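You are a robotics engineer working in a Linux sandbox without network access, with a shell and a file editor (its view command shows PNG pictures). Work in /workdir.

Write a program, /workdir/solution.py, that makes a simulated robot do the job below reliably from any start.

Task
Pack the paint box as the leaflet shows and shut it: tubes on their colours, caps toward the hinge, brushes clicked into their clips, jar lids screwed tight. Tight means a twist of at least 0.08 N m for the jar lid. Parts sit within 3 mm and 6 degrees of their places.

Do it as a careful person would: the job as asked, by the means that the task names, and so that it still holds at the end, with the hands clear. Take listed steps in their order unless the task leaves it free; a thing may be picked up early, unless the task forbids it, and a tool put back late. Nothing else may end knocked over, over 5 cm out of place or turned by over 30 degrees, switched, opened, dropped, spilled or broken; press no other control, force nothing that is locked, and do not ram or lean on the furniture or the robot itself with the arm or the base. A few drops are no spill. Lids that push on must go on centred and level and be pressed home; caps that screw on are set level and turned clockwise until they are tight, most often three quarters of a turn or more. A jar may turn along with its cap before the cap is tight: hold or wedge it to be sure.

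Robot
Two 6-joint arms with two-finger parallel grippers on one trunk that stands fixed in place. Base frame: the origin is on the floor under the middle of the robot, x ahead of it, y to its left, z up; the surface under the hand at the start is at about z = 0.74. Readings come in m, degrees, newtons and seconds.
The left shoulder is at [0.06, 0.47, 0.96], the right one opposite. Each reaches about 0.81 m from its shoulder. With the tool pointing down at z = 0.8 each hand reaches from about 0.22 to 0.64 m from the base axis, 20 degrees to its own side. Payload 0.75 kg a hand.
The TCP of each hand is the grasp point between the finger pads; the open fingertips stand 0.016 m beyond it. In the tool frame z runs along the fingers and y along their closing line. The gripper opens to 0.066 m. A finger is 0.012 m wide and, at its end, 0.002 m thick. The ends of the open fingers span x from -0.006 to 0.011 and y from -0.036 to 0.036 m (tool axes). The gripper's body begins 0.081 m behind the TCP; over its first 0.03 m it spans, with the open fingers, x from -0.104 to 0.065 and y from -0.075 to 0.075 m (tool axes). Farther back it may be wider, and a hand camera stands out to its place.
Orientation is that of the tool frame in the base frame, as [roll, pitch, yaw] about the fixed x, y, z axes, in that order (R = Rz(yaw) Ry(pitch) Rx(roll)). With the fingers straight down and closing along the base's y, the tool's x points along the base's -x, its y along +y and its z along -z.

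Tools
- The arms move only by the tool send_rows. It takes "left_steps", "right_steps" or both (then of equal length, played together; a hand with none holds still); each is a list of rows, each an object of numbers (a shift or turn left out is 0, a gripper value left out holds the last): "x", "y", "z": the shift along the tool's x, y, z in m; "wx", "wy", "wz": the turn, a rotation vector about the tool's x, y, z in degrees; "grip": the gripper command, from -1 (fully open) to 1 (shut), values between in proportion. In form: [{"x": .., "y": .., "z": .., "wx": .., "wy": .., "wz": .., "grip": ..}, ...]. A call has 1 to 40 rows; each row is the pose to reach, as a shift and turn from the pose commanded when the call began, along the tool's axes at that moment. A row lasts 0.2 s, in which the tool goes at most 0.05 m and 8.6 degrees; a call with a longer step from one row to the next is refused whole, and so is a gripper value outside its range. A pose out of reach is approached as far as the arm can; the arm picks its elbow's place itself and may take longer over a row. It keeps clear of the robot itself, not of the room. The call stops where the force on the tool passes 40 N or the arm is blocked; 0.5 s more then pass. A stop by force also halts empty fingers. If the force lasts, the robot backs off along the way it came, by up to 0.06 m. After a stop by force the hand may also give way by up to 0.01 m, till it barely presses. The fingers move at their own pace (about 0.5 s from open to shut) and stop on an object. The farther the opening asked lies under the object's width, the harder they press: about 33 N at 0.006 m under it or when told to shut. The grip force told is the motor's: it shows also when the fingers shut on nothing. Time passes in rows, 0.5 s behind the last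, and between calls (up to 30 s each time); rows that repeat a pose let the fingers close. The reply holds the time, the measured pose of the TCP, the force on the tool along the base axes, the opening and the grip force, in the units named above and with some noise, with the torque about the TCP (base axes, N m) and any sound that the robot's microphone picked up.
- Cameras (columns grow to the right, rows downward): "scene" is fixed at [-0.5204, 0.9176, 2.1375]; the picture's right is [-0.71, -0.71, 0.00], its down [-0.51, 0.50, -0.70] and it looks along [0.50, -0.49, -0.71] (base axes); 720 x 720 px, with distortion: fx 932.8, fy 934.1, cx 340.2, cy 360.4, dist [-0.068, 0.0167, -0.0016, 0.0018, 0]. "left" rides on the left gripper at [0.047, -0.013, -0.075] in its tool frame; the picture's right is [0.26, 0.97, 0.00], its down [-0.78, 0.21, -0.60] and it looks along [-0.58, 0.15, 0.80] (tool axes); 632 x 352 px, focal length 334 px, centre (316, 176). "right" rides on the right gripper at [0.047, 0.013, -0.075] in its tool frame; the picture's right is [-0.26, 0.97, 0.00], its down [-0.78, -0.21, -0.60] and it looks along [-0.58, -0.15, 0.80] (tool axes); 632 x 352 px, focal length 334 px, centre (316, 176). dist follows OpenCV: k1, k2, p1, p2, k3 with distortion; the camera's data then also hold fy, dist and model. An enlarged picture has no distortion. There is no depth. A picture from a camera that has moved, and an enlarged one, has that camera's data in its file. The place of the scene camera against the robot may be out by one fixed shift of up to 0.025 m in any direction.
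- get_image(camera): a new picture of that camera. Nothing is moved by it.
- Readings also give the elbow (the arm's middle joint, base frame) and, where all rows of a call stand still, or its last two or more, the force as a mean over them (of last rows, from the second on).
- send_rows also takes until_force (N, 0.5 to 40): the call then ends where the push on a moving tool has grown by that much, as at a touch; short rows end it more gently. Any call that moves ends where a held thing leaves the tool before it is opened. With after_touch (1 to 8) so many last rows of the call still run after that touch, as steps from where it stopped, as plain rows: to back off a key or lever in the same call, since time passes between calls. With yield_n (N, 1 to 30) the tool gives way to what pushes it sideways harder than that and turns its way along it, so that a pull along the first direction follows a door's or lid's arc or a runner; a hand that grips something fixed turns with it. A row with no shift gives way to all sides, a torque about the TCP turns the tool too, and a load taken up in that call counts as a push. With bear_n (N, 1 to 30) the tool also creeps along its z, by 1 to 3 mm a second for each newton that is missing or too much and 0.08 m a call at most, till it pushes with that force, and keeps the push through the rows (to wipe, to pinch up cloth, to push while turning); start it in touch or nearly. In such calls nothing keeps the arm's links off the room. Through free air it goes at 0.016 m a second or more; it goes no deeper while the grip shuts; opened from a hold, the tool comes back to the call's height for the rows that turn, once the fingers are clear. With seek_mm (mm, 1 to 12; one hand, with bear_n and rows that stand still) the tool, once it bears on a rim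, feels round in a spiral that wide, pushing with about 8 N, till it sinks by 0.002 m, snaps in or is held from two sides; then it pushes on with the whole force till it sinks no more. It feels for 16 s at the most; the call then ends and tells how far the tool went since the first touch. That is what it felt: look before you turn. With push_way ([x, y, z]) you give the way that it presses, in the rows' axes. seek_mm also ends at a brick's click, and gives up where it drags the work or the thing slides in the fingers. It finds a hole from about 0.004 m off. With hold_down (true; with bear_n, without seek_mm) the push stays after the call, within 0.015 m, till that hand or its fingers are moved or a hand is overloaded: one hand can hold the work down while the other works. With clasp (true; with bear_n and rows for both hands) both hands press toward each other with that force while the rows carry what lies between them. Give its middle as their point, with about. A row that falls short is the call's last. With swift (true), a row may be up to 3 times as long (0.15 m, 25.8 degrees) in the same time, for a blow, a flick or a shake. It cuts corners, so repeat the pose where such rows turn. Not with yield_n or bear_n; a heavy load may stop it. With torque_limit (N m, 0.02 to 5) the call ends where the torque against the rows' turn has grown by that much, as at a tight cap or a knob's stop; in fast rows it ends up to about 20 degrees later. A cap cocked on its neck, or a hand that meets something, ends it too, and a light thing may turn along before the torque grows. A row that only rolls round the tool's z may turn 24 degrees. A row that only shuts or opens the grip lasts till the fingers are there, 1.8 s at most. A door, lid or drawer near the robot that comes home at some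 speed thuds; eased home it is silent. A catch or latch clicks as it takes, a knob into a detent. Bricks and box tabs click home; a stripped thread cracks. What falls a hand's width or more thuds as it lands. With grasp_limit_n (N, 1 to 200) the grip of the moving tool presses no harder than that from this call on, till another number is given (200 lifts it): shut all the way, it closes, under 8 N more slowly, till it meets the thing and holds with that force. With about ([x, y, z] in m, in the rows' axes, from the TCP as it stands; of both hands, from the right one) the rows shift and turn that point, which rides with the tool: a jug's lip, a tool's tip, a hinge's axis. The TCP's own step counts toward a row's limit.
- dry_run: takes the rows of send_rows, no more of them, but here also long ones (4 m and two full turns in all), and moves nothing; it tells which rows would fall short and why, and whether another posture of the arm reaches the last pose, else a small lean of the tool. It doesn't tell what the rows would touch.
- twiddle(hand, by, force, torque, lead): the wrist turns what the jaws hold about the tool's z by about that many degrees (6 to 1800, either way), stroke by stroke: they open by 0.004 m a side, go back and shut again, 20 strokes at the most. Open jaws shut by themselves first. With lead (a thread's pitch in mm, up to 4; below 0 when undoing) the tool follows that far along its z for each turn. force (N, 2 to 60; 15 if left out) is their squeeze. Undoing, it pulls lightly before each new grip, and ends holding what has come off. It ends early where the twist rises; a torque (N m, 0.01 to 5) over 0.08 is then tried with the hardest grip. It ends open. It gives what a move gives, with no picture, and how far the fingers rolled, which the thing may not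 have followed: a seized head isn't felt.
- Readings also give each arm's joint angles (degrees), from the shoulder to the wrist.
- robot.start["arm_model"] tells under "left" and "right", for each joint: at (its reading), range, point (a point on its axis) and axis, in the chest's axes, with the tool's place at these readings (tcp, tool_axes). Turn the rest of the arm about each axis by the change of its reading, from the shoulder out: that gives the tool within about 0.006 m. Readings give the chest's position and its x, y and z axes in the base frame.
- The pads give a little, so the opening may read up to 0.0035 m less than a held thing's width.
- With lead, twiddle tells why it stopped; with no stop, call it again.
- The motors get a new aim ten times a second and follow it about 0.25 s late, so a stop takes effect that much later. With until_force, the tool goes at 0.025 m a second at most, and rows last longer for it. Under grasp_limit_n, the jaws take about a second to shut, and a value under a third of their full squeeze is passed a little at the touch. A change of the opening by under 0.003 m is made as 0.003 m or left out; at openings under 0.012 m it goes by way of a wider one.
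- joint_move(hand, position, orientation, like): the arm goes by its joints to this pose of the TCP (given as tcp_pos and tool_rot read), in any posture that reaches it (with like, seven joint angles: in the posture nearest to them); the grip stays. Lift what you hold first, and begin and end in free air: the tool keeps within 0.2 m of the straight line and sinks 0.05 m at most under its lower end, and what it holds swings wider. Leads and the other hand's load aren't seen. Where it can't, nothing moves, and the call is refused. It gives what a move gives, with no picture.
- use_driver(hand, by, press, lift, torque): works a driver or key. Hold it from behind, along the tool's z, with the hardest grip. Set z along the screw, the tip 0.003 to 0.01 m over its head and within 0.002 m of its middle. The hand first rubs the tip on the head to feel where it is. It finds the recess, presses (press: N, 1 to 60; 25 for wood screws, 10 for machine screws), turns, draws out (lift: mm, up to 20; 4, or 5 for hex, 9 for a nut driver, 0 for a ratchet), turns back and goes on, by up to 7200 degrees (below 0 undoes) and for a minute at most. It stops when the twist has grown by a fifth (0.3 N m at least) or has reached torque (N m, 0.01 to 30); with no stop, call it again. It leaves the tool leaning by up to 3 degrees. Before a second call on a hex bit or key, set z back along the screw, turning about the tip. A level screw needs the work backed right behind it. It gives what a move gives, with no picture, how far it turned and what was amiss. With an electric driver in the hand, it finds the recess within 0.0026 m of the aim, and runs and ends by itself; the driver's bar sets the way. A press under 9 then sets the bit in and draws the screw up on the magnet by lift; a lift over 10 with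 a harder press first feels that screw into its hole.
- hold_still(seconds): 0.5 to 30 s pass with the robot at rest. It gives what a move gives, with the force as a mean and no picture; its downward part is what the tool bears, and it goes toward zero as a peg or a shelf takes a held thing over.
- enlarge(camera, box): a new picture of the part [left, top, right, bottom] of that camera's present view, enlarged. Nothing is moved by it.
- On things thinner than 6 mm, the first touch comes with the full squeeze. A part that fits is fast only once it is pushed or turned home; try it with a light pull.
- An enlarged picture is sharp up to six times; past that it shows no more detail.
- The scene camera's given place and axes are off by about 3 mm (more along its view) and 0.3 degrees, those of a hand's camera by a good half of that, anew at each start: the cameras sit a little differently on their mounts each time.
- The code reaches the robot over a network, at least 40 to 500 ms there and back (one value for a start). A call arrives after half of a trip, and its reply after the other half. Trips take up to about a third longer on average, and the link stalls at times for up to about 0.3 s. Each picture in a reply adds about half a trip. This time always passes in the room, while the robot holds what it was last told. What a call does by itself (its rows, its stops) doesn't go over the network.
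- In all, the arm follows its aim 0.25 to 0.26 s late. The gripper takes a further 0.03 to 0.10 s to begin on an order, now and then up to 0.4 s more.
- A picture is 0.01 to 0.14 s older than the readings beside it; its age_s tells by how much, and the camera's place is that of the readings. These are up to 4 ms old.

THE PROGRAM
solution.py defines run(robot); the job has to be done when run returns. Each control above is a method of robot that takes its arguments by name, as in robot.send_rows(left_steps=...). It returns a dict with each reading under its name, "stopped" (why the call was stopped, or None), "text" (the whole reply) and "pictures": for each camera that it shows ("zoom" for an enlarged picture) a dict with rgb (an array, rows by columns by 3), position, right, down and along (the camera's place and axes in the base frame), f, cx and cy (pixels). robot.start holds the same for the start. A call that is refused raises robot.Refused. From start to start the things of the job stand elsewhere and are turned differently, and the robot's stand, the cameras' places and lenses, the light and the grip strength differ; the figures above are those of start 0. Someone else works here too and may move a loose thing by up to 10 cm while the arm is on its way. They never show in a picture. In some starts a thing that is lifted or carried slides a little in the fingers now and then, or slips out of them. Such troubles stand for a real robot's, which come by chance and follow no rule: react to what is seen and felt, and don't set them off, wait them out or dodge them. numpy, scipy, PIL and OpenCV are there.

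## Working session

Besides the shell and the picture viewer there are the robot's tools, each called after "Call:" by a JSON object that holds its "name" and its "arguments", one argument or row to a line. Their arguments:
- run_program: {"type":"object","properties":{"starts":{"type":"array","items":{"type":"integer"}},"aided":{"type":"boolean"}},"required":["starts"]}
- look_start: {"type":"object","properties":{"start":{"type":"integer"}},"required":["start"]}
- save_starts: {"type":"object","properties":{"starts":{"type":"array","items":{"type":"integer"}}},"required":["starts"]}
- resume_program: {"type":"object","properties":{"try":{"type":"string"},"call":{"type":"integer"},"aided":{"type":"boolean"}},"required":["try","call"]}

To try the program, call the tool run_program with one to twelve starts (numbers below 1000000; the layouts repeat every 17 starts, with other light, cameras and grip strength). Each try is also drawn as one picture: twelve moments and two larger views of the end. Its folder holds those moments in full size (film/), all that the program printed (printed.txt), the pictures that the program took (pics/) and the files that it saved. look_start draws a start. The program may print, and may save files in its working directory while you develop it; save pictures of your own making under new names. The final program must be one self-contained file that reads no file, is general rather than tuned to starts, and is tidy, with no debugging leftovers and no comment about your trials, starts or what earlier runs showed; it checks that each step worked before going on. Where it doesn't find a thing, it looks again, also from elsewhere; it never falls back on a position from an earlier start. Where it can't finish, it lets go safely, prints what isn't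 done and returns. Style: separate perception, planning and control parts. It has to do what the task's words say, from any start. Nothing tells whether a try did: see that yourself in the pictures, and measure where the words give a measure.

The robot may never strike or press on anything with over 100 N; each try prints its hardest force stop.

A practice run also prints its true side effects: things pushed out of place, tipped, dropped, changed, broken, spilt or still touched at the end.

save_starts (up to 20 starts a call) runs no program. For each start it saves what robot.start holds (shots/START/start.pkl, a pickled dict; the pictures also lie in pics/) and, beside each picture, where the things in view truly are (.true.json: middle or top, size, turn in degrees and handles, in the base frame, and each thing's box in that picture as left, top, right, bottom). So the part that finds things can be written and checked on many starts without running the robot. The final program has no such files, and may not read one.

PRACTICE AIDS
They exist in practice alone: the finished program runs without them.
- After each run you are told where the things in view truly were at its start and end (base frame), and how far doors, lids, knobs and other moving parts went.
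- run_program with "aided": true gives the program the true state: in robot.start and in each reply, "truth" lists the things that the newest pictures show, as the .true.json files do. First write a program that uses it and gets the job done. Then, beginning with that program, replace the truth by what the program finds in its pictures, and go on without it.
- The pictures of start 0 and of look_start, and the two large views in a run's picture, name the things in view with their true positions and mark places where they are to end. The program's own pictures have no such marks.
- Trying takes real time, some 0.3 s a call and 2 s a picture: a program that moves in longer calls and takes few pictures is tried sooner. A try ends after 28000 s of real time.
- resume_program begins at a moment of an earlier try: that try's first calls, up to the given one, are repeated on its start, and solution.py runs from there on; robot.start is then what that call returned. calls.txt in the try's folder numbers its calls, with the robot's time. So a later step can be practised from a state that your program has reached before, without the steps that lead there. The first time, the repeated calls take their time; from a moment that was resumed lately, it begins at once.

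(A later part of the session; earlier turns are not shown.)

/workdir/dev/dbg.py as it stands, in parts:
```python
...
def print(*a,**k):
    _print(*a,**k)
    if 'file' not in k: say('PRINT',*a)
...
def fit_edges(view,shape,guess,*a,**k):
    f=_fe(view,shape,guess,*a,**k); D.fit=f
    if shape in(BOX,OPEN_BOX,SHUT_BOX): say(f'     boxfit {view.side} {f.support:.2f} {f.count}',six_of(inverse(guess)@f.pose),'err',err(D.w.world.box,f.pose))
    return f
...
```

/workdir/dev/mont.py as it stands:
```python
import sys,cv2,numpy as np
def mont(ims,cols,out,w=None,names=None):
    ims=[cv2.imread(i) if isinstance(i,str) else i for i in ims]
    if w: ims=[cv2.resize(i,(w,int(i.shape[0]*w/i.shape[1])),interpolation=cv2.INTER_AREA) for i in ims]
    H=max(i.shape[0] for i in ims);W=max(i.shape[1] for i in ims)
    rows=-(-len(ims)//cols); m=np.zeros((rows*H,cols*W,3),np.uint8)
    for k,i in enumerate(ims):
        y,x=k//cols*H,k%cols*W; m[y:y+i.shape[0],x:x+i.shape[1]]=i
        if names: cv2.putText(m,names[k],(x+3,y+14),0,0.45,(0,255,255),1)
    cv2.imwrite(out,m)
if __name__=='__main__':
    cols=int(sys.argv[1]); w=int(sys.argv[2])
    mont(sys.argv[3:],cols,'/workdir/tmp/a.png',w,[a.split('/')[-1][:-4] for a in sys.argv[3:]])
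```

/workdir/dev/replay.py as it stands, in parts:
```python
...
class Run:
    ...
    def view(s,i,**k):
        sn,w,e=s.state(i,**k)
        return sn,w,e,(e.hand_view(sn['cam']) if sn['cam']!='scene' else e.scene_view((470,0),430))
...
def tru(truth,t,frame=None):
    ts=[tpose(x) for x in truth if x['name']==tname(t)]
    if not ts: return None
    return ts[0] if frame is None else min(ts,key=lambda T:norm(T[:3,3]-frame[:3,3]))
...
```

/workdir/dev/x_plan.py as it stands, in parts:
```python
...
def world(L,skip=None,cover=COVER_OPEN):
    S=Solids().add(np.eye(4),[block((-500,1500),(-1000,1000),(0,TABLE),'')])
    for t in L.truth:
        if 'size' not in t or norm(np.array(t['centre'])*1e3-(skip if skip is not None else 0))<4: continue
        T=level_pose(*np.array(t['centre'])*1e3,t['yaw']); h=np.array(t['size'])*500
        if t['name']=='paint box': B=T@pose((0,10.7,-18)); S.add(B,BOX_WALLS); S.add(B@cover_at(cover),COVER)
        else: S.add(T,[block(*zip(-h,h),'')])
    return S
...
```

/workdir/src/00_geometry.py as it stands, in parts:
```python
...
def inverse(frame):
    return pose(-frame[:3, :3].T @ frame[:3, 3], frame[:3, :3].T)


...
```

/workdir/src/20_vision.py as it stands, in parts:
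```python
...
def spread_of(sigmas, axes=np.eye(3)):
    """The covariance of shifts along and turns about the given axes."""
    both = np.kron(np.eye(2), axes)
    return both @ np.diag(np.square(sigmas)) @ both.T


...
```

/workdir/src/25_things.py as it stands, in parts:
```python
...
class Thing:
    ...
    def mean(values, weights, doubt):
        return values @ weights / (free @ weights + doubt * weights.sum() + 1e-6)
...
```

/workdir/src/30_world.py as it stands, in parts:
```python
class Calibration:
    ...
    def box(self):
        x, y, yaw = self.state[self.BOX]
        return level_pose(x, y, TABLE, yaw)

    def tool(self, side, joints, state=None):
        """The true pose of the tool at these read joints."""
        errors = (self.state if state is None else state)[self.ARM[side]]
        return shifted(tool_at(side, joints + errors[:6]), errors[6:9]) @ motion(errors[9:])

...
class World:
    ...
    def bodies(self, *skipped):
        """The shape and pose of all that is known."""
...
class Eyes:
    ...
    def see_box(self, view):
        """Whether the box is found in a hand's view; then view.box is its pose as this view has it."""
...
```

```bash
cd /workdir; cat dev/dbg.py dev/r0.py dev/res.py dev/sum.py dev/replay.py dev/show.py dev/mk.sh dev/seg.sh; ls runs | tail -8; nproc; free -g
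```

```text
import pickle,time,base64,zlib,traceback,sys
np.set_printoptions(precision=1,suppress=True,linewidth=190)
class D: n=0; truth=[]; pic=0; t0=time.time(); snaps=[]; verbose=1; log=open('log.txt','w'); marks={}; resume=None; depth=0
def say(*a): print(f'[{D.n}]',*a,file=D.log,flush=True)
_print=print
def print(*a,**k):
    _print(*a,**k)
    if 'file' not in k: say('PRINT',*a)
def wstate(W):
    w=W.world
    return dict(cal=(w.calibration.state.copy(),w.calibration.spread.astype('f8'),dict(w.calibration.mount)),things=[(t.pose,t.doubt,t.in_box,t.packed,t.seat,t.last,t.tight) for t in [w.box,w.rest]+w.parts],cover=w.cover,clear=np.packbits(w.clear),edge=w.edge,shift=W.eyes.scene_shift,held={a.side:(None if a.load is None else w.parts.index(a.load),a.held,a.width) for a in W.arms.values()})
def mark(name):
    W=D.w; s=wstate(W); s.update(sight=W.world.sightings.copy(),unseen=W.world.unseen.astype('f2'),arms={a.side:(a.aim,copy.deepcopy(vars(a.lag))) for a in W.arms.values()},readings={a:b for a,b in W.link.readings.items() if a not in('pictures','truth','arm_model')},scene={k:v for k,v in W.link.start['pictures']['scene'].items() if k!='rgb'},masks={k:(np.packbits(v.free),v.focal,v.centre) for k,v in W.eyes.masks.items()},n=D.n)
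    D.marks[D.n]=s; say('=====',name,'t=%.0f real=%.0f'%(W.link.readings['time'],time.time()-D.t0))
def restore(W):
    s=pickle.loads(zlib.decompress(base64.b64decode(D.resume))); w=W.world; c=w.calibration; c.state,c.spread,c.mount=s['cal']; D.n=s['n']
    for t,x in zip([w.box,w.rest]+w.parts,s['things']): t.pose,t.doubt,t.in_box,t.packed,_,t.last,t.tight=(x+(False,))[:7]
    w.cover=s['cover']; w.edge=s['edge']; w.sightings=s['sight']; w.unseen=s['unseen'].astype(float); w.mark_clear(np.unpackbits(s['clear'])[:w.clear.size].reshape(w.clear.shape)>0); W.eyes.scene_shift=s['shift']
    W.link.readings=s['readings']; W.link.start={'pictures':{'scene':dict(s['scene'],rgb=np.zeros((720,720,3),'u1'))}}
    for k,a in W.arms.items():
        a.aim=s['arms'][k][0]; vars(a.lag).update(s['arms'][k][1]); i,a.held,a.width=s['held'][k]; a.load=None if i is None else w.parts[i]
        fr,f,ce=s['masks'][k]; v=View(dict(rgb=np.zeros((352,632,3)),f=f,cx=ce[0]+.5,cy=ce[1]+.5),c.mount[k]); v.free=np.unpackbits(fr).reshape(352,632); W.eyes.masks[k]=v
_call=Link.call
def _dcall(s,name,**k):
    D.n+=1; r=_call(s,name,**k)
    if r.get('pictures'):
        D.pic+=1; D.truth=r.get('truth') or []
        if hasattr(D,'w'):
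            p=list(r['pictures'].values())[0]
            D.snaps.append(dict(wstate(D.w),n=D.n,cam=k['camera'],pos=list(p['position']),readings={a:b for a,b in s.readings.items() if a not in('pictures','truth','arm_model')},truth=D.truth))
    else:
        notes=[l[:200] for l in r['text'].split('\n') if not l.startswith(('left_','right_','chest','time',"left j","right j","stops so"))]
        if notes and (name!='dry_run' or 'short' in r['text']): say("   !",name,notes)
    return r
Link.call=_dcall
def tentry(thing,frame):
    nm={'tube':thing.colour+' paint tube','brush':thing.colour+' paint brush','jar':'wax jar','tin':'tack tin','lid':'jar lid','box':'paint box','rest':'-'}[thing.kind]
    ts=[t for t in D.truth if t['name']==nm]
    return min(ts,key=lambda t:norm(np.array(t['centre'])*1e3-frame[:3,3])) if ts else None
def tru(thing,frame):
    t=tentry(thing,frame)
    if t is None: return None
    T=level_pose(*np.array(t['centre'])*1e3,t['yaw'])
    return T@pose((0,10.7,-18)) if thing.kind=='box' else T
def err(thing,frame):
    T=None if frame is None else tru(thing,frame)
    return '' if T is None else np.r_[frame[:3,3]-T[:3,3],wrap(yaw_of(frame)-yaw_of(T),thing.period)]
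def off_seat(thing,box,frame):
    o=inverse(box@thing.seat)@frame; return np.r_[o[:3,3],wrap(yaw_of(o),thing.period)]
def true_off(thing):
    w=D.w.world; B,T=tru(w.box,w.box.pose),tru(thing,thing.pose)
    return '' if B is None or T is None else f"{off_seat(thing,B,T)} tilt {tentry(thing,thing.pose).get('tilt')}"
def wrap_(cls,name,after=None,before=None):
    f=getattr(cls,name)
    def g(s,*a,**k):
        if before: before(s,*a,**k)
        r=f(s,*a,**k)
        if after: after(r,s,*a,**k)
        return r
    setattr(cls,name,g)
_fe=fit_edges
def fit_edges(view,shape,guess,*a,**k):
    f=_fe(view,shape,guess,*a,**k); D.fit=f
    if shape in(BOX,OPEN_BOX,SHUT_BOX): say(f'     boxfit {view.side} {f.support:.2f} {f.count}',six_of(inverse(guess)@f.pose),'err',err(D.w.world.box,f.pose))
    return f
def _conf(r,s,view,thing,guess,*a,**k):
    f=D.fit; sc,sh=colour_scores(view,thing,f.pose,np.zeros((1,3)),s.world.bodies(thing))
    if D.verbose>1 or norm(view.eye-guess[:3,3])<230: say(f'     {"ok " if r is not None else "NO "}{thing} sup {f.support:.2f} n {f.count} col {sc[0]:.2f} sh {sh[0]:.2f}',f.pose[:3,3],'err',err(thing,f.pose if r is None else r))
wrap_(Eyes,'confirm',_conf)
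wrap_(Eyes,'see_held',lambda r,s,view,thing,held:say(f'     held {D.fit.support:.2f} {D.fit.count}',None if r is None else six_of(r@inverse(held)),'est',off_seat(thing,view.box if view.box is not None else s.world.box.pose,view.tool@(held if r is None else r)),'true',true_off(thing)))
wrap_(Arm,'settle',lambda r,s,tool,**k:say('     settled',apply(s.tool,PAD)-apply(tool,PAD),'%.1f'%gap(s.tool,tool)[1]))
wrap_(Arm,'grip',lambda r,s,o,f=None:say('     grip %.1f -> %.1f'%(o,s.opening)))
wrap_(Handler,'take',before=lambda s,way:say('  take',way.thing,way.side,way.thing.pose[:3,3],'tilt %.0f'%angle_between(way.grasp.tool[:3,2],-Z),joints_at(way.side,way.thing.pose@way.grasp.tool).round()))
wrap_(Handler,'drag',before=lambda s,way:say('  drag',way.side,apply(way.grasp.tool,PAD),len(way.goal),way.goal[-1][:2,3],round(yaw_of(way.goal[-1]))),after=lambda r,s,way:say('  dragged',s.world.box.pose[:2,3],round(yaw_of(s.world.box.pose))))
wrap_(Handler,'recover',before=lambda s:say('  recover',traceback.format_exc(limit=-4).replace('\n',' ')[-400:]))
wrap_(Packer,'lower',lambda r,s,arm,tool:say('  lowered',r,apply(arm.tool,PAD)-apply(tool,PAD)))
wrap_(Packer,'pack',before=lambda s,t,c:mark(f'pack {t} {c}'),after=lambda r,s,t,c:say('  packed',t,r,'' if t.in_box is None else off_seat(t,np.eye(4),t.in_box),'true',true_off(t)))
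wrap_(Packer,'screw',before=lambda s,t,c:mark(f'screw {c}'),after=lambda r,s,t,c:say('  screwed',r,true_off(t)))
wrap_(Packer,'inspect',before=lambda s,c:mark('inspect'),after=lambda r,s,c:say('  inspected',*[f"\n      {t} {t.packed} {'' if t.in_box is None else off_seat(t,np.eye(4),t.in_box)} true {true_off(t) if t.pose is not None else ''}" for t in s.world.parts]))
wrap_(Packer,'shut',before=lambda s,c:mark(f'shut {c}'),after=lambda r,s,c:say('  shut',r))
wrap_(Packer,'ease_down',before=lambda s,*a:say('  ease',a))
wrap_(Eyes,'see_cover',lambda r,s:say('  cover',s.world.cover))
wrap_(Eyes,'is_down',lambda r,s,v,l:say('  is_down',r,'%.2f'%D.fit.support,apply(inverse(v.box),D.fit.pose[:3,3]),true_off(l)))
wrap_(Arm,'twist',lambda r,s,*a:say('  twist',r,'spin %.0f'%s.joints[5],'tips',apply(s.tool,PAD)))
wrap_(Worker,'get_ready',lambda r,s:mark('ready'))
wrap_(Worker,'survey',lambda r,s,*a:say('  surveyed edge',s.world.edge,'box',s.world.box.pose[:2,3],*[f'{t}:{t.doubt:.0f}' for t in s.world.parts],s.world.rest.pose is not None))
_wi=Worker.__init__
def _dwi(s,robot):
    if D.resume and 'left_tcp_pos' not in robot.start: robot.start.update(pickle.loads(zlib.decompress(base64.b64decode(D.resume)))['readings'])
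    _wi(s,robot); D.w=s
    if D.resume: restore(s)
Worker.__init__=_dwi
def dsave():
    pickle.dump(D.snaps,open('snaps.pkl','wb')); pickle.dump(D.marks,open('marks.pkl','wb')); print('calls',D.n,'pics',D.pic,'real %.0f cpu %.0f'%(time.time()-D.t0,time.process_time()),'sim',D.w.link.readings['time'])
_run=run
def run(robot):
    if D.resume: Packer.begin=lambda s,c:True
    try: _run(robot)
    finally: dsave()
# res.py run call extra.py : builds solution.py that resumes from a mark
import sys,pickle,zlib,base64,glob,subprocess
m=pickle.load(open(glob.glob(f'/workdir/runs/{sys.argv[1]}*')[0]+'/marks.pkl','rb'))[int(sys.argv[2])]
open('/workdir/tmp/state.py','w').write(f"D.resume={base64.b64encode(zlib.compress(pickle.dumps(m)))!r}\n")
subprocess.run(['/workdir/dev/mk.sh','dev/dbg.py','tmp/state.py']+sys.argv[3:])
# sum.py RUNPREFIX [-v]: one short line per try (only irregular steps unless -v)
import sys,glob,re
for d in sorted(glob.glob(f'/workdir/runs/{sys.argv[1]}*')):
    L=open(d+'/log.txt').read().split('\n'); out=[]; worst=0; n=0
    for l in L:
        m=re.match(r'\[(\d+)\] +(.*)',l)
        if not m: continue
        c,t=m.groups()
        if t.startswith('===== ready'): out.append('ready'+t[11:].split(' real')[0])
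        elif t.startswith('PRINT'): out.append(f'[{c}]'+t[6:].replace('Trying anew: ','!')[:130])
        elif t.startswith('! ') and 'snap' not in t and 'torque grew' not in t and 'dry_run' not in t: out.append(f'[{c}]'+t[14:100])
        elif t.startswith('dragged'): out.append(f'[{c}]drag'+re.sub(' +',' ',t[7:]))
        elif t.startswith('surveyed'): out.append(f'[{c}]survey '+','.join(re.findall(r'(\w+(?: tube| brush)?):inf',t)))
        elif t.startswith('aside'): out.append(f'[{c}]{t}')
        elif t.startswith('lowered'): n+=1
        elif t.startswith(('packed','screwed')):
            v=re.search(r'true \[(.*?)\] tilt (\w+)',t); v=v and [float(x) for x in v[1].split()]+[int(v[2])]
            if 'False' in t or n>2 or '-v' in sys.argv or v and ((v[0]**2+v[1]**2)**.5>2.2 or abs(v[3])>3 or v[4]>4 and 'brush' not in t): out.append(f'[{c}]x{n} '+re.sub(' +',' ',t))
            n=0
        elif t.startswith('shut'): out.append(t)
    s=' | '.join(out); print(d.split('/')[-1],s[:int(sys.argv[2]) if len(sys.argv)>2 and sys.argv[2].isdigit() else 2200],'\n')
exec(open('/workdir/dev/base.py').read())
use('10','20','25','30','40','45','50','60')
class FakeLink(Link):
    def __init__(s): pass
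    def picture(s,c): return s.pic
    def enlarged(s,c,b): return s.pic
class Run:
    def __init__(s,name):
        s.dir=glob.glob(f'/workdir/runs/{name}')[0]; s.snaps=pickle.load(open(s.dir+'/snaps.pkl','rb'))
        files=sorted(f for f in glob.glob(s.dir+'/pics/*.png') if not os.path.basename(f).startswith('000'))
        files.sort(key=lambda f:int(os.path.basename(f).split('_')[0]))
        pos=[json.load(open(f[:-4]+'.json'))['position'] for f in files]; k=0
        for sn in s.snaps:
            j=k
            while j<len(files) and norm(np.array(pos[j])-sn['pos'])>2e-4: j+=1
            sn['file']=files[j] if j<len(files) else None
            if j<len(files): k=j+1
    def index(s,n): return [i for i,x in enumerate(s.snaps) if x['n']==n][0]
    def state(s,i,final_cal=False,blank=False):
        sn=s.snaps[i]; link=FakeLink(); link.readings=sn['readings']; link.pic=raw(sn['file']); w=World()
        link.start={'pictures':{'scene':raw((glob.glob(s.dir+'/pics/000_scene.png')+['/workdir/start0/pics/000_scene.png'])[0])}}
        c=w.calibration; c.state,c.spread,c.mount=copy.deepcopy((s.snaps[-1] if final_cal else sn)['cal'])
        for t,(p,d,ib,pk,seat,*_) in zip([w.box,w.rest]+w.parts,sn['things']):
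            if not blank or t is w.box: t.pose,t.doubt,t.in_box,t.packed=p,d,ib,pk
        if final_cal: w.put_box(c.box)
        w.cover=sn['cover']; w.edge=sn.get('edge',215); w.mark_clear(np.unpackbits(sn['clear'])[:w.clear.size].reshape(w.clear.shape)>0)
        e=Eyes(link,w); e.scene_shift=sn.get('shift'); return sn,w,e
    def view(s,i,**k):
        sn,w,e=s.state(i,**k)
        return sn,w,e,(e.hand_view(sn['cam']) if sn['cam']!='scene' else e.scene_view((470,0),430))
def tname(t): return {'tube':t.colour+' paint tube','brush':t.colour+' paint brush','jar':'wax jar','tin':'tack tin','lid':'jar lid','box':'paint box','rest':'-'}[t.kind]
def tru(truth,t,frame=None):
    ts=[tpose(x) for x in truth if x['name']==tname(t)]
    if not ts: return None
    return ts[0] if frame is None else min(ts,key=lambda T:norm(T[:3,3]-frame[:3,3]))
def terr(truth,t,frame):
    T=None if frame is None else tru(truth,t,frame)
    return None if T is None else np.r_[frame[:3,3]-T[:3,3],wrap(yaw_of(frame)-yaw_of(T),t.period)]
def crop(v,im,k,T,r):
    u=(v.project(T[:3,3])+.5)*k; r=int(r*v.focal/norm(T[:3,3]-v.eye)*k); x,y=int(u[0]),int(u[1])
    im=cv2.copyMakeBorder(im,2000,2000,2000,2000,0); return im[2000+y-r:2000+y+r,2000+x-r:2000+x+r]
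# show.py RUN:N:PART[:r] ... -> tmp/a.png ; part index (0-6 tubes, 7-9 brushes, 10 tin, 11-12 jars, 13-14 lids, b box, - none)
exec(open('/workdir/dev/replay.py').read())
def points(v,shape,T,others):
    o=outline_of(v,shape,T,others); px=v.project(apply(T,o.points))
    if len(px)==0: return px,np.zeros(0,bool)
    off,st=strongest(*edge_profiles(v,px,o.across,o.contrast,2),2); return px,(np.abs(off)<1.6)&(st>3)
def tile(v,items,centre,r,size=420):
    u=v.project(centre); rp=r*v.focal/norm(centre-v.eye); k=size/2/rp
    M=np.array([[k,0,size/2-k*u[0]],[0,k,size/2-k*u[1]]]); im=cv2.warpAffine(np.clip(v.rgb*v.gain,0,255).astype('u1')[...,::-1],M,(size,size),flags=cv2.INTER_CUBIC)
    for shape,T,others in items:
        for p,g in zip(*points(v,shape,T,others)): cv2.circle(im,tuple(np.round((M@(*p,1))*16).astype(int)),22,(0,255,0) if g else (0,0,255),-1,16,4)
    return im
def sheet(ims,cols=3):
    ims=ims+[ims[0]*0]*(-len(ims)%cols if len(ims)>cols else 0); cv2.imwrite('/workdir/tmp/a.png',np.vstack([np.hstack(ims[k:k+cols]) for k in range(0,len(ims),cols)]))
if __name__=='__main__':
    Rs={}; ims=[]
    for a in sys.argv[1:]:
        run,n,k,*r=a.split(':'); R=Rs.get(run) or Rs.setdefault(run,Run(run+'*')); sn,w,e,v=R.view(R.index(int(n)))
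        if k=='-': im=draw(v,mask=False); s=420/max(im.shape); im=cv2.resize(im,None,fx=s,fy=s,interpolation=cv2.INTER_AREA); ims.append(np.pad(im,((0,420-im.shape[0]),(0,420-im.shape[1]),(0,0)))); continue
        ok=v.side and e.see_box(v)
        if k=='b': ims.append(tile(v,[(BOX,v.box if ok else w.box.pose,w.bodies(w.box))],w.box.pose[:3,3],float(r[0]) if r else 200)); continue
        t=w.parts[int(k)]; hl=sn['held'].get(v.side,(None,))
        if hl[0]==int(k): h=e.see_held(v,t,hl[1]); t.pose=v.tool@(hl[1] if h is None else h); ok=h is not None
        else: ok=e.see(v,t)
        it=[(t.shape,t.pose,w.bodies(t))]; print(a,t,ok,'sup %.2f'%points(v,*it[0])[1].mean(),t.pose[:3,3],terr(sn['truth'],t,t.pose))
        ims.append(tile(v,it,t.pose[:3,3],float(r[0]) if r else t.shape.radius*1.5))
    sheet(ims)
#!/bin/bash
cd /workdir; cat src/[0-9]*.py "$@" > /workdir/solution.py; python3 -m py_compile solution.py; rm -rf __pycache__
#!/bin/bash
# seg.sh RUNDIRPREFIX from to [width]
awk -F'[][]' -v a=$2 -v b=$3 '$2+0>=a && $2+0<=b' /workdir/runs/$1*/log.txt | sed 's/  */ /g' | cut -c1-${4:-170}
023_start12
024_start12
025_start12
026_start12
027_start12
028_start12
029_start0
029_start12
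2
               total        used        free      shared  buff/cache   available
Mem:               3           0           3           0           0           3
Swap:              0           0           0
```

```bash
cd /workdir; python3 dev/sum.py 029_start12 3500; dev/seg.sh 029_start12 556 630 150 | head -90
```

```text
029_start12 ready t=107 | [44]survey  | [70]x1 packed white tube False [ 1.6 -1.9 0. -0.3] true [ 1.8 1.7 -0.5 -1. ] tilt 0 | [78]!the white tube is not in the hand. | [110]survey white tube | [115]!the white tube is not to be found. | [144]survey white tube | [148]!the white tube is not to be found. | [173]!the arm has no free way. | [176]!the arm has no free way. | [179]!the arm has no free way. | [182]!the arm has no free way. | [308]survey white tube | [315]!the white tube is not to be found. | [346]survey white tube | [351]!the white tube is not to be found. | [382]survey white tube | [387]!the white tube is not to be found. | [416]survey white tube | [420]!the white tube is not to be found. | [424]!the arm has no free way. | [427]!the arm has no free way. | [430]!the arm has no free way. | [433]!the arm has no free way. | [624]!the jar doesn't go in. | [673]x12 packed jar True [ 0.3 -0.5 -0. 0.3] true [-0.1 -0.8 0. 0. ] tilt 0 | [853]survey white tube | [858]!the white tube is not to be found. | [885]survey  | [887]!there is no way to move the white tube. | [890]!there is no way to move the white tube. | [893]!there is no way to move the white tube. | [906]!the arm has no free way. | [926]!the arm has no free way. | [948]left hand out of reach, approached as far as the arm can: row 29 (row 29: the arm woul | [948]!a pose was out of reach. | [963]!the orange tube is not where it was. | [968]!there is no way to move the white tube. | [973]!there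 is no way to move the white tube. | [978]!there is no way to move the white tube. | [981]!there is no way to move the white tube. | [988]!the orange tube is not where it was. | [997]!the orange tube is not where it was. | [1006]!the orange tube is not where it was. | [1015]!the orange tube is not where it was. | [1021]!the arm has no free way. | [1034]!there is no way to move the white tube. | [1037]!there is no way to move the white tube. | [1040]!there is no way to move the white tube. | [1043]!there is no way to move the white tube. | [1048]!the arm has no free way. | [1051]!the arm has no free way. | [1054]!the arm has no free way. | [1057]!the arm has no free way. | [1060]!there is no way to move the white tube. | [1063]!there is no way to move the white tube. | [1066]!there is no way to move the white tube. | [1069]!there is no way to move the white tube. | [1072]!the arm has no free way. | [1075]!the arm has no free way. | [1078]!the arm has no free way. | [1081]!the arm has no free way. | [1095]Not done: the white tube is not in its place; the orange tube is not in its place; the box is not shut. | [1095]calls 1095 pics 332 real 2497 cpu 314 sim 2326.2 

[556] settled [ 0.2 0.3 -0.8] 0.3
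[557] boxfit right 0.92 275 [ 0.3 0.4 -0.3 0.2 -0.1 -0.1] err [-0.1 -1.1 -0.3 -0.3]
[557] held 0.86 173 [-0.1 0. -0.1 0.1 0.1 0.2] est [-0.4 0.1 21. 0. ] true [ 0.1 -0.8 23. 0. ] tilt 1
[560] settled [-0.9 -0.7 0.4] 0.3
[562] lowered True [-0.1 0.9 -0.1]
[563] grip 39.3 -> 39.3
[566] boxfit right 0.91 462 [ 0.1 -0.1 -0.1 0.2 -0.2 0. ] err [-0.5 -0.8 -0.1 -0.2]
[566] ok jar sup 0.87 n 120 col 0.63 sh 0.99 [310.2 -40.9 766. ] err [-0.8 -0.9 -0. -1. ]
[566] packed jar True [-0.5 -0.7 -0. -0.7] true [-0.9 -0.8 0. 0. ] tilt 0
[566] ===== pack jar 0 t=1320 real=1318
[566] take jar right [ 319.9 -282.5 758. ] tilt 0 [ 35. 20. 127. 0. 33. 57.]
[568] ok jar sup 1.00 n 110 col 0.81 sh 0.96 [ 319.2 -279.2 758. ] err [-0.8 -1.2 -0. 0. ]
[569] settled [ 0.3 -1. 0. ] 0.3
[570] ok jar sup 0.97 n 190 col 0.79 sh 1.00 [ 319.2 -279.7 757.9] err [-0.8 -1.7 -0.1 0.3]
[571] settled [-0. 0.6 -0.4] 0.1
[572] grip 0.0 -> 33.3
[575] boxfit None 0.92 412 [-0.2 0.8 1.5 -0.5 0. -0.3] err [ 0.3 -0.5 1.5 -0.5]
[576] boxfit right 0.96 268 [ 0.1 -0.4 -0. 0.1 0. -0.1] err [-0.8 -0.8 -0. -0.3]
[576] held 0.91 164 [-1.1 -0.5 -0.1 -0. 0.1 0.1] est [ 0.1 -0.4 43.4 0.6] true [-1.1 -0.7 45. 0. ] tilt 0
[579] settled [-0.6 0.6 0.4] 0.2
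[580] boxfit right 0.92 237 [-0.3 -0.4 -0.2 0.1 0. 0. ] err [-0.9 -0.5 -0.2 -0.2]
[580] held 0.88 171 [-0. -0. -0. -0. 0. 0.2] est [-0.4 -0.7 22.1 -0.3] true [-2.1 -0.7 23. -1. ] tilt 0
[583] settled [-0.6 0.2 0.5] 0.2
[584] lowered False [ 2.3 2.4 10.3]
[586] boxfit right 0.92 232 [-0.1 -0.2 0. 0.1 0. -0. ] err [-0.8 -0.7 0. -0.3]
[586] held 0.91 172 [-0. 0. -0. 0. -0. -0.1] est [ 1.2 -1.1 20.8 0.3] true [-0.1 -0.8 22. 0. ] tilt 1
[588] settled [-0.5 -0.5 -0. ] 0.1
[589] lowered False [0.7 1.2 9.9]
[591] boxfit right 0.91 234 [ 0.2 0.2 -0.2 0.1 0. -0. ] err [-0.5 -0.9 -0.2 -0.3]
[591] held 0.87 175 [ 0. 0. -0. -0. 0. -0.] est [-0.7 -0.2 22.6 -0.1] true [-2. 0.3 24. -1. ] tilt 0
[594] settled [-1.9 0.6 -0.6] 0.2
[595] lowered False [-0.8 1.3 10.2]
[597] boxfit right 0.95 248 [-0.2 -0.2 0. 0.1 0. 0. ] err [-0.8 -0.7 0. -0.2]
[597] held 0.90 173 [ 0. 0. -0. 0. 0.1 -0. ] est [-2.5 -0.3 19.2 -0. ] true [-4.1 -0.6 21. 0. ] tilt 0
[600] settled [-1.1 -0.1 -0.8] 0.4
[601] lowered False [ 0.5 2.2 10.1]
[603] boxfit right 0.93 218 [-0.2 -0.2 -0.3 0.1 0. 0. ] err [-0.9 -0.6 -0.3 -0.2]
[603] held 0.89 174 [-0.1 -0. -0. 0.1 -0. 0. ] est [ 2.3 0.3 21.1 0. ] true [ 1. 0.2 22. 0. ] tilt 0
[605] settled [ 0.4 -0.3 -0.3] 0.1
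[606] lowered False [ 1.2 0.9 10.4]
[608] boxfit right 0.91 245 [-0. 0.1 0.1 0.1 -0. 0. ] err [-0.8 -0.6 0.1 -0.2]
[608] held 0.88 173 [ 0. 0. -0. 0. 0. 0.] est [-2. 1. 22.2 -0.1] true [-3. 1.3 23. 0. ] tilt 0
[610] settled [-0.2 -0.4 -0.1] 0.2
[611] lowered False [0.5 0.3 9.9]
[613] boxfit right 0.92 235 [ 0.1 0. -0.1 0. -0. -0. ] err [-0.8 -0.7 -0.1 -0.3]
[613] held 0.91 173 [-0. 0. -0. 0. 0. -0.1] est [ 0.3 -1.3 20.3 0.2] true [-1.1 -0.7 22. 0. ] tilt 0
[616] settled [0.7 0.4 0.1] 0.4
[617] lowered False [ 0.8 0.6 10.1]
[619] boxfit right 0.91 246 [-0.1 -0. -0.1 0.1 0. 0. ] err [-0.8 -0.6 -0.1 -0.2]
[619] held 0.80 183 [ 0. 0. -0. 0. 0. 0.] est [-2.1 -1. 20. -0. ] true [-3.1 -0.7 21. 0. ] tilt 0
[622] settled [-0.2 -1.6 -1.3] 0.4
[623] lowered False [ 0.6 1.5 10. ]
[624] PRINT Trying anew: the jar doesn't go in.
[624] recover , in attempt if step(*arguments, count): ~~~~^^^^^^^^^^^^^^^^^^^ File "solution.py", line 2411, in g r=f(s,*a,**k) File "solution.py", l
[628] boxfit None 0.92 435 [-0.1 1.2 1.5 -0.5 -0. -0.3] err [ 0.4 -0.5 1.5 -0.6]
[630] held 0.94 170 [ 0.1 0. -0.1 0. 0.2 0.2] est [237.4 -51.7 35.7 -22.9] true [236.2 -54.1 36. -23. ] tilt 0
```

```bash
cd /workdir; python3 dev/show.py 029_start12:586:12:45 029_start12:586:b:90 029_start12:586:- 029_start12:557:11:45; dev/seg.sh 029_start12 640 675 150 | head -50
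```

```text
029_start12:586:12:45 jar True sup 0.91 [362.36 -40.91 786.79] [-1.64 -1.91 -1.21  0.01]
029_start12:557:11:45 jar True sup 0.86 [311.1  -41.13 786.73] [ 0.1  -0.13 -2.27 -0.25]
[640] ok jar sup 0.97 n 183 col 0.79 sh 1.00 [ 319.2 -278.5 758. ] err [ 0.2 -1.5 -0. 0.3]
[641] settled [ 0.2 -0.7 -0.1] 0.4
[642] grip 0.0 -> 33.3
[645] boxfit None 0.92 412 [-0.2 1.1 1.6 -0.5 0. -0.3] err [ 0.3 -0.4 1.6 -0.6]
[646] boxfit right 0.96 255 [ 0.4 0.6 0.6 0.2 -0. -0. ] err [-0.2 -1. 0.6 -0.3]
[646] held 0.88 161 [-1.5 -0.6 -0.1 0.1 0.2 0. ] est [ 1.5 -2.6 41.8 0.1] true [-0.1 -2.8 44. 0. ] tilt 1
[649] settled [-0. -0.8 -1.2] 0.3
[650] boxfit right 0.93 231 [-0.2 -0.6 0.1 0. 0. 0.1] err [-0.9 -0.8 0.1 -0.2]
[650] held 0.89 176 [ 0. -0. -0.1 0.1 0.1 0.2] est [ 0.8 0.4 20.9 -0.3] true [-1. 0.3 23. 0. ] tilt 1
[652] settled [ 0. -0.7 0.3] 0.3
[653] lowered False [0.8 1.1 9.6]
[655] boxfit right 0.91 238 [-0.2 -0.4 0. 0.1 -0. 0.1] err [-0.9 -0.8 0. -0.2]
[655] held 0.85 173 [ 0. 0. -0.1 0.1 0. 0.1] est [-1.3 -0.4 22.9 -0.2] true [-3.1 -0.7 25. 0. ] tilt 0
[658] settled [ 0.1 -0.3 -1. ] 0.2
[659] lowered False [-0.1 0.6 9.7]
[661] boxfit right 0.91 227 [-0. -0.3 -0. 0. -0. 0.1] err [-1.1 -0.8 -0. -0.2]
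[661] held 0.87 173 [ 0. 0. -0.1 0.1 0. -0.1] est [-0.1 0.2 22.4 0.3] true [-2. 0.3 24. 0. ] tilt 0
[663] settled [-0.4 0.5 -0.2] 0.1
[664] lowered False [ 2.9 4. 10.9]
[666] boxfit right 0.92 239 [-0.1 0. 0.1 0.1 -0. -0. ] err [-1. -0.8 0.1 -0.2]
[666] held 0.83 174 [ 0. 0. -0.1 0.1 0. 0. ] est [-1.9 0.7 21.3 0.1] true [-3. 0.3 23. 0. ] tilt 0
[667] settled [ 0.1 0.5 -0.3] 0.2
[669] lowered True [ 0.3 -0.1 0.6]
[670] grip 39.3 -> 39.3
[673] boxfit right 0.93 365 [-0.2 0.3 0.1 0.2 -0. -0.1] err [-0.7 -0.6 0.1 -0.3]
[673] ok jar sup 0.86 n 117 col 0.62 sh 0.97 [362.8 -40. 766. ] err [-1.2 -1. -0. -0. ]
[673] packed jar True [ 0.3 -0.5 -0. 0.3] true [-0.1 -0.8 0. 0. ] tilt 0
[673] ===== pack lid 0 t=1449 real=1483
[674] take lid right [ 284.5 -338. 745. ] tilt 0 [ 30. 16. 140. 0. 24. 30.]
```

View /workdir/tmp/a.png

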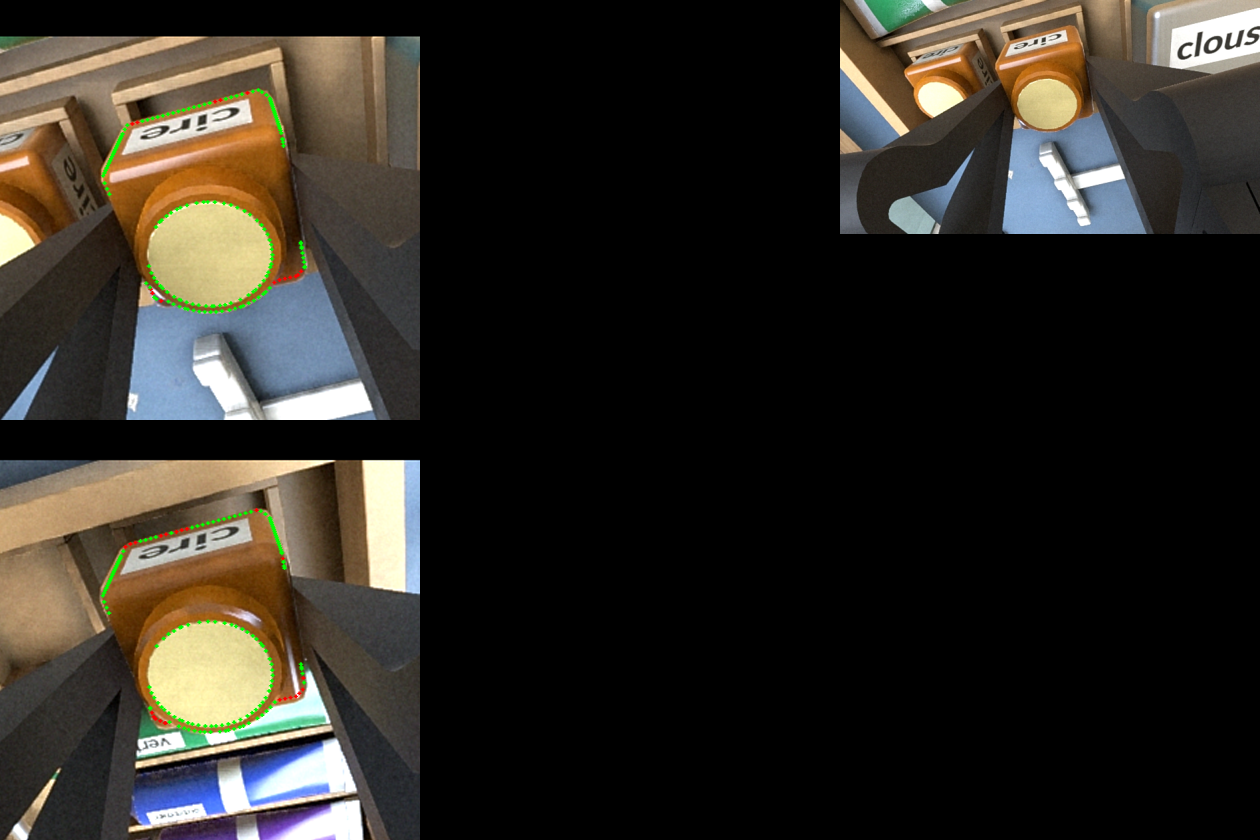

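```bash
cd /workdir; cat > dev/t11.py <<'E'
# held-part accuracy: est-true in tool axes, relative to the box, per episode
exec(open('/workdir/dev/replay.py').read())
np.set_printoptions(precision=1,suppress=True,linewidth=200)
def variants(e,v,t,held):
    guess,others=v.tool@held,e.world.bodies(t); axes=held[:3,:3].T
    out=[held]
    for sig in ((1.5,.5,.1,.2,.2,.7),(2,.5,2,.2,.2,.7),(3,.7,3,.5,3,2)):
        f=fit_edges(v,t.shape,guess,spread_of(sig,axes),others,None); out.append(inverse(v.tool)@f.pose)
    return out
for name in sys.argv[2:]:
    R=Run(name+'*'); last=None; acc=[]
    def flush():
        if acc: print(f'{str(last):14}',len(acc),acc0,*[np.mean([a[k] for a in acc],0) for k in range(1,4)])
        acc.clear()
    for i,sn in enumerate(R.snaps):
        if sn['cam']=='scene' or sn['file'] is None or sn['n']>2400: continue
        k,held,_=sn['held'][sn['cam']]
        if k is None: flush(); continue
        if len(acc)>=2: continue
        sn,w,e,v=R.view(i); t=w.parts[k]
        if t.kind not in sys.argv[1].split(','): continue
        t.pose=v.tool@held
        if not e.see_box(v): continue
        B,T=tru(sn['truth'],w.box),tru(sn['truth'],t,t.pose)
        if B is None or T is None: continue
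        true=inverse(v.tool)@v.box@inverse(B)@T
        if not acc: acc0=sn['n']
        acc.append([h[:3,3]-true[:3,3] for h in variants(e,v,t,held)]); last=t
    flush()
E
cat dev/base.py | head -40; time python3 dev/t11.py jar,tin,lid 029_start12 029_start0 028 027 026 025
```

```text
import glob,json,pickle,sys,time,os
sys.path.insert(0,'/workdir/dev')
from mont import mont
def use(*names):
    for n in names:
        f=glob.glob(f'/workdir/src/{n}*.py')[0]; exec(compile(open(f).read(),f,'exec'),globals())
def raw(path):
    c=json.load(open(path[:-4]+'.json')); c['rgb']=cv2.imread(path)[...,::-1].copy(); return c
def campose(c): return pose(np.array(c['position'])*1e3,Rotation.from_matrix(np.c_[c['right'],c['down'],c['along']]).as_matrix())
def toolof(st,s): return pose(np.array(st[s+'_tcp_pos'])*1e3,Rotation.from_euler('xyz',st[s+'_tool_rot'],degrees=True).as_matrix())
use('00')
np.set_printoptions(precision=2,suppress=True,linewidth=170)
def shape_of(name):
    w=name.split()
    if w[-1]=='tube': return SH.setdefault(name,None) or SH.__setitem__(name,tube_shape(w[0])) or SH[name]
    if w[-1]=='brush': return SH.setdefault(name,None) or SH.__setitem__(name,brush_shape(w[0])) or SH[name]
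    return {'wax jar':JAR,'tack tin':TIN,'jar lid':LID,'paint box':BOX}[name]
SH={}
def tpose(t):
    T=level_pose(*np.array(t['centre'])*1e3,t['yaw']); return T@pose((0,10.7,-18)) if t['name']=='paint box' else T
def truth(s):
    T={}
    for c in('scene','left','right'):
        for t in json.load(open(f'/workdir/shots/{s}/pics/000_{c}.true.json'))['things']:
            if 'size' in t: T[t['name'],tuple(t['centre'])]=t
    return list(T.values())
def draw(v,fits=(),k=1,mask=True):
    im=np.clip(v.rgb*v.gain,0,255).astype('u1')[...,::-1].copy()
    if k!=1: im=cv2.resize(im,None,fx=k,fy=k,interpolation=cv2.INTER_CUBIC)
    if mask: cv2.drawContours(im,[c*k for c in cv2.findContours(v.free,cv2.RETR_LIST,1)[0]],-1,(255,0,255),1)
    for shape,T,others in fits:
        for u in v.project(apply(T,outline_of(v,shape,T,others).points)): cv2.circle(im,tuple(np.round(((u+.5)*k-.5)*16).astype(int)),10,(0,255,0),-1,16,4)
    return im
tin            2 529 [-0.8 -0.4  1.5] [-0.4 -0.2 -0.1] [-0.4 -0.2 -0.1]
jar            2 553 [-0.6 -0.7  2.2] [-0.2 -0.5  1.2] [-0.2 -0.5  1.2]
jar            2 576 [-1.4  0.2  1.3] [-1.3  0.2  1. ] [-1.2  0.2  1. ]
jar            2 646 [-1.8  0.2  2.1] [-1.5  0.2  1.6] [-1.3  0.4  1.4]
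lid            2 686 [-1.3 -0.1  1.3] [-1.1 -0.1  0.8] [-1.2 -0.1  1.1]
lid            2 754 [-0.3  0.3  0.8] [-0.   0.4  0.3] [0.  0.5 0.3]
tin            2 2151 [1.1 0.6 0.9] [1.3 0.7 0.3] [1.3 0.7 0.4]
jar            2 2181 [-0.8 -1.7  0.7] [-1.  -1.7  1.2] [-1.  -1.7  1.3]
jar            2 2222 [-0.9 -1.4 -0. ] [-1.5 -1.4  1.1] [-1.5 -1.5  1.2]
lid            2 2262 [-1.1  0.7  0.2] [-1.1  0.7  0.2] [-1.2  0.8  0.4]
lid            2 2331 [-1.2 -1.2  1.3] [-0.8 -1.2  0.4] [-0.8 -1.2  0.6]
real	0m43.497s
user	0m46.531s
sys	0m0.338s
```

```bash
cd /workdir; grep -n "===== pack .* brush" runs/029_start0/log.txt | head -12 | cut -c1-80;  grep -n "===== pack .* brush" runs/029_start12/log.txt | head -4 | cut -c1-80
```

```text
319:[480] ===== pack red brush 0 t=861 real=903
368:[581] ===== pack red brush 1 t=1003 real=1101
417:[667] ===== pack red brush 2 t=1118 real=1265
466:[767] ===== pack red brush 3 t=1253 real=1458
515:[865] ===== pack blue brush 0 t=1384 real=1654
565:[974] ===== pack blue brush 1 t=1529 real=1860
615:[1092] ===== pack blue brush 2 t=1688 real=2092
664:[1194] ===== pack blue brush 3 t=1825 real=2280
714:[1291] ===== pack black brush 0 t=1955 real=2464
739:[1331] ===== pack black brush 1 t=2039 real=2556
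765:[1361] ===== pack black brush 2 t=2091 real=2632
777:[1383] ===== pack black brush 3 t=2192 real=2735
293:[436] ===== pack red brush 0 t=1132 real=1083
313:[462] ===== pack blue brush 0 t=1170 real=1132
333:[490] ===== pack black brush 0 t=1211 real=1185
```

```bash
cd /workdir; dev/seg.sh 029_start0 480 540 140 | grep -v boxfit; echo; dev/seg.sh 029_start12 436 514 140 | grep -v "boxfit\|ok "
```

```text
[480] ok blue tube sup 0.21 n 200 col 0.23 sh 0.70 [656.5 184.2 749.3] err [ 5.3 -3.7 0.3 0. ]
[480] ===== pack red brush 0 t=861 real=903
[480] take red brush right [ 436.3 -268. 755.5] tilt 15 [25. 41. 87. 7. 66. 21.]
[483] ok red brush sup 0.98 n 124 col 0.87 sh 0.55 [ 436.3 -260.5 755.5] err [ 1.3 -1.5 -0.5 -0.1]
[486] settled [-0.4 0.8 0. ] 0.1
[487] ok red brush sup 0.99 n 205 col 0.90 sh 0.68 [ 436.2 -260.6 755.5] err [ 1.2 -1.6 -0.5 -0.1]
[490] settled [-0.9 -0.9 -2.7] 0.2
[491] grip 0.0 -> 6.0
[495] held 1.00 102 [ 0.5 0. 0. -0. -0. 0.2] est [-1.9 -0.9 42.5 -0.1] true [-0.6 -1.3 43.5 0. ] tilt 0
[498] settled [-0.1 -0.9 -1. ] 0.2
[499] held 0.98 101 [ 0. -0.1 -0. 0. -0. -0.2] est [ 0.8 -0.1 17. 0.1] true [ 2.4 -0.2 17.5 0. ] tilt 0
[502] settled [ 0.2 -0.6 -0.5] 0.2
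[508] lowered False [ -0.4 -6.6 -10. ]
[510] held 0.67 51 [ 0.7 -1.4 -0. 0. 0. -0.4] est [-1.3 -2.6 18.4 0.4] true [-1.6 -1.3 28.5 -1. ] tilt 3
[513] settled [ 0.4 -0. -1.4] 0.3
[516] lowered False [-2. -5.9 -9.1]
[518] held 0.84 49 [ 0.1 -0.1 -0. 0. 0. -0.1] est [-0.5 -1.2 18.2 0.1] true [-0.7 0.7 28.5 -1. ] tilt 3
[521] settled [-0.5 -0.1 -0.8] 0.2
[524] lowered False [-2. -4.3 -8.9]
[526] held 0.83 48 [ 0.1 -0.1 -0. 0. 0. -0. ] est [-1.2 0.6 18.3 0.2] true [-1.7 1.7 28.5 -1. ] tilt 3
[529] settled [ 0.3 -1.5 -1. ] 0.3
[532] lowered False [-1.5 -3. -6.9]
[534] held 0.87 46 [ 0.1 0. -0. 0. 0. -0.2] est [ 0.5 -1.3 18.9 -0. ] true [ 0.3 0.7 29.5 -1. ] tilt 4
[537] settled [-0.7 -0.6 -0.3] 0.3

[436] ===== pack red brush 0 t=1132 real=1083
[436] take red brush right [ 397.1 -202.3 755.5] tilt 28 [28. 46. 81. 21. 74. 6.]
[441] settled [-1.3 -0.3 -0.6] 0.4
[444] settled [ 0.4 0.3 -0.1] 0.2
[445] grip 0.0 -> 6.0
[449] held 1.00 42 [ 0.1 -0.2 -0. 0. 0. -0.1] est [-0.7 -0.1 44.6 0.2] true [ 0.3 0.2 45.5 0. ] tilt 1
[452] settled [ 1.1 -0. -0.2] 0.2
[453] held 1.00 36 [-0.1 -0. 0. 0. -0. -0. ] est [ 0.2 1.3 17.9 -0.3] true [ 0.3 1.2 19.5 -1. ] tilt 0
[454] settled [ 0.3 0.5 -0.4] 0.2
[457] ! send_rows ['heard: snap']
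[458] lowered True [ 0.1 -0.1 -1.2]
[459] grip 14.0 -> 14.1
[462] packed red brush True [-0.7 -0.1 -0. -0.1] true [0.3 0.2 0.5 0. ] tilt 0
[462] ===== pack blue brush 0 t=1170 real=1132
[462] take blue brush right [ 386.6 -135.7 756.5] tilt 28 [35. 51. 72. 23. 77. 14.]
[467] settled [-0.4 0.1 -0.9] 0.1
[471] settled [-0.7 -0.4 -0.1] 0.1
[472] grip 0.0 -> 7.8
[476] held 0.99 80 [-0.4 -0.2 0. -0. -0. 0.2] est [ 0.1 -0.4 43.7 -0. ] true [ 1.2 0.1 44.5 -1. ] tilt 2
[479] settled [1.1 0.7 1.9] 0.3
[480] held 0.99 73 [-0.1 -0. 0. 0. -0. -0. ] est [-0.3 1.3 19.8 -0.3] true [ 0.3 1.2 20.5 -1. ] tilt 1
[482] settled [0.5 0. 0.4] 0.2
[485] ! send_rows ['heard: snap']
[486] lowered True [ 0.3 -0.2 -0.8]
[487] grip 15.8 -> 15.9
[490] packed blue brush True [-0.9 -0.2 -0. -0.1] true [0.2 0.2 0.5 0. ] tilt 1
[490] ===== pack black brush 0 t=1211 real=1185
[490] take black brush right [ 391.6 -169. 757.5] tilt 36 [31. 55. 66. 23. 88. 11.]
[494] settled [-0.2 -0.5 -0.6] 0.2
[496] settled [-0.2 -0.1 0.3] 0.2
[497] grip 0.0 -> 9.6
[501] held 0.99 90 [-0.5 -0.3 0. 0. 0. -0.4] est [ 0.5 -0.1 43.7 0.7] true [ 1.2 0.2 44.5 0. ] tilt 1
[504] settled [-0.2 0.3 0.2] 0.1
[505] held 0.96 77 [-0. 0. 0. 0. 0. -0.3] est [ 0.1 0.2 18.1 0.1] true [ 0.2 0.2 18.5 -1. ] tilt 1
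[508] settled [-1.4 0.1 -0.9] 0.1
[511] ! send_rows ['heard: snap']
[512] lowered True [-0.1 0.3 -0.9]
[513] grip 17.6 -> 17.7
```

```bash
cd /workdir; ls runs/029_start0 | head; sed -n '503,510p' runs/029_start0/calls.txt | cut -c1-300; dev/seg.sh 029_start0 1291 1335 140 | grep -v "boxfit\|ok "
```

```text
calls.txt
film
film.png
log.txt
marks.pkl
pics
printed.txt
snaps.pkl
solution.py
503 898.5 s send_rows
504 899.9 s send_rows
505 901.3 s send_rows
506 902.8 s send_rows
507 904.1 s send_rows
508 905.5 s send_rows
509 907.5 s send_rows
510 907.6 s get_image
[1291] NO blue brush sup 0.45 n 109 col 0.45 sh 0.55 [ 405.3 -188.4 756.5] err [ 1.3 -1.4 0.5 178. ]
[1291] ===== pack black brush 0 t=1955 real=2464
[1303] surveyed edge 228.0 box [367.4 14. ] white tube:3 yellow tube:3 orange tube:3 red tube:3 purple tube:3 blue tube:3 green tube:3 red b
[1303] take black brush right [ 435.2 -234.7 757.5] tilt 17 [ 32. 45. 79. 1. 73. -148.]
[1308] settled [-0.5 0.5 0.8] 0.4
[1311] settled [ 0.8 0.5 -0.2] 0.1
[1312] grip 0.0 -> 9.5
[1316] held 0.99 122 [-1.4 0.3 -0. 0. -0.1 -0. ] est [ 1. -2.3 40.4 -0.1] true [-0.6 -1.3 40.5 0. ] tilt 20
[1319] settled [-0.6 0.1 -2.2] 0.2
[1320] held 1.00 105 [ 0.2 0.1 0. -0. -0. -0.2] est [-0.1 -0.6 16.1 0.3] true [-1.6 0.7 16.5 0. ] tilt 20
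[1323] settled [ 0.4 -0.1 -0.5] 0.2
[1326] ! send_rows ['heard: snap']
[1327] lowered True [-0.2 -1.2 -0.7]
[1328] grip 17.5 -> 17.5
[1331] packed black brush False [10.7 -0.7 -0. -0.4] true [0.4 0.7 0.5 0. ] tilt 15
[1331] ===== pack black brush 1 t=2039 real=2556
[1331] take black brush left [447.2 29.1 766.5] tilt 8 [-51. 57. 51. 7. 67. 38.]
[1334] NO black brush sup 0.43 n 126 col 0.54 sh 0.70 [447.4 22.1 766.3] err [ 1.4 -19.9 -0.7 -0.5]
```

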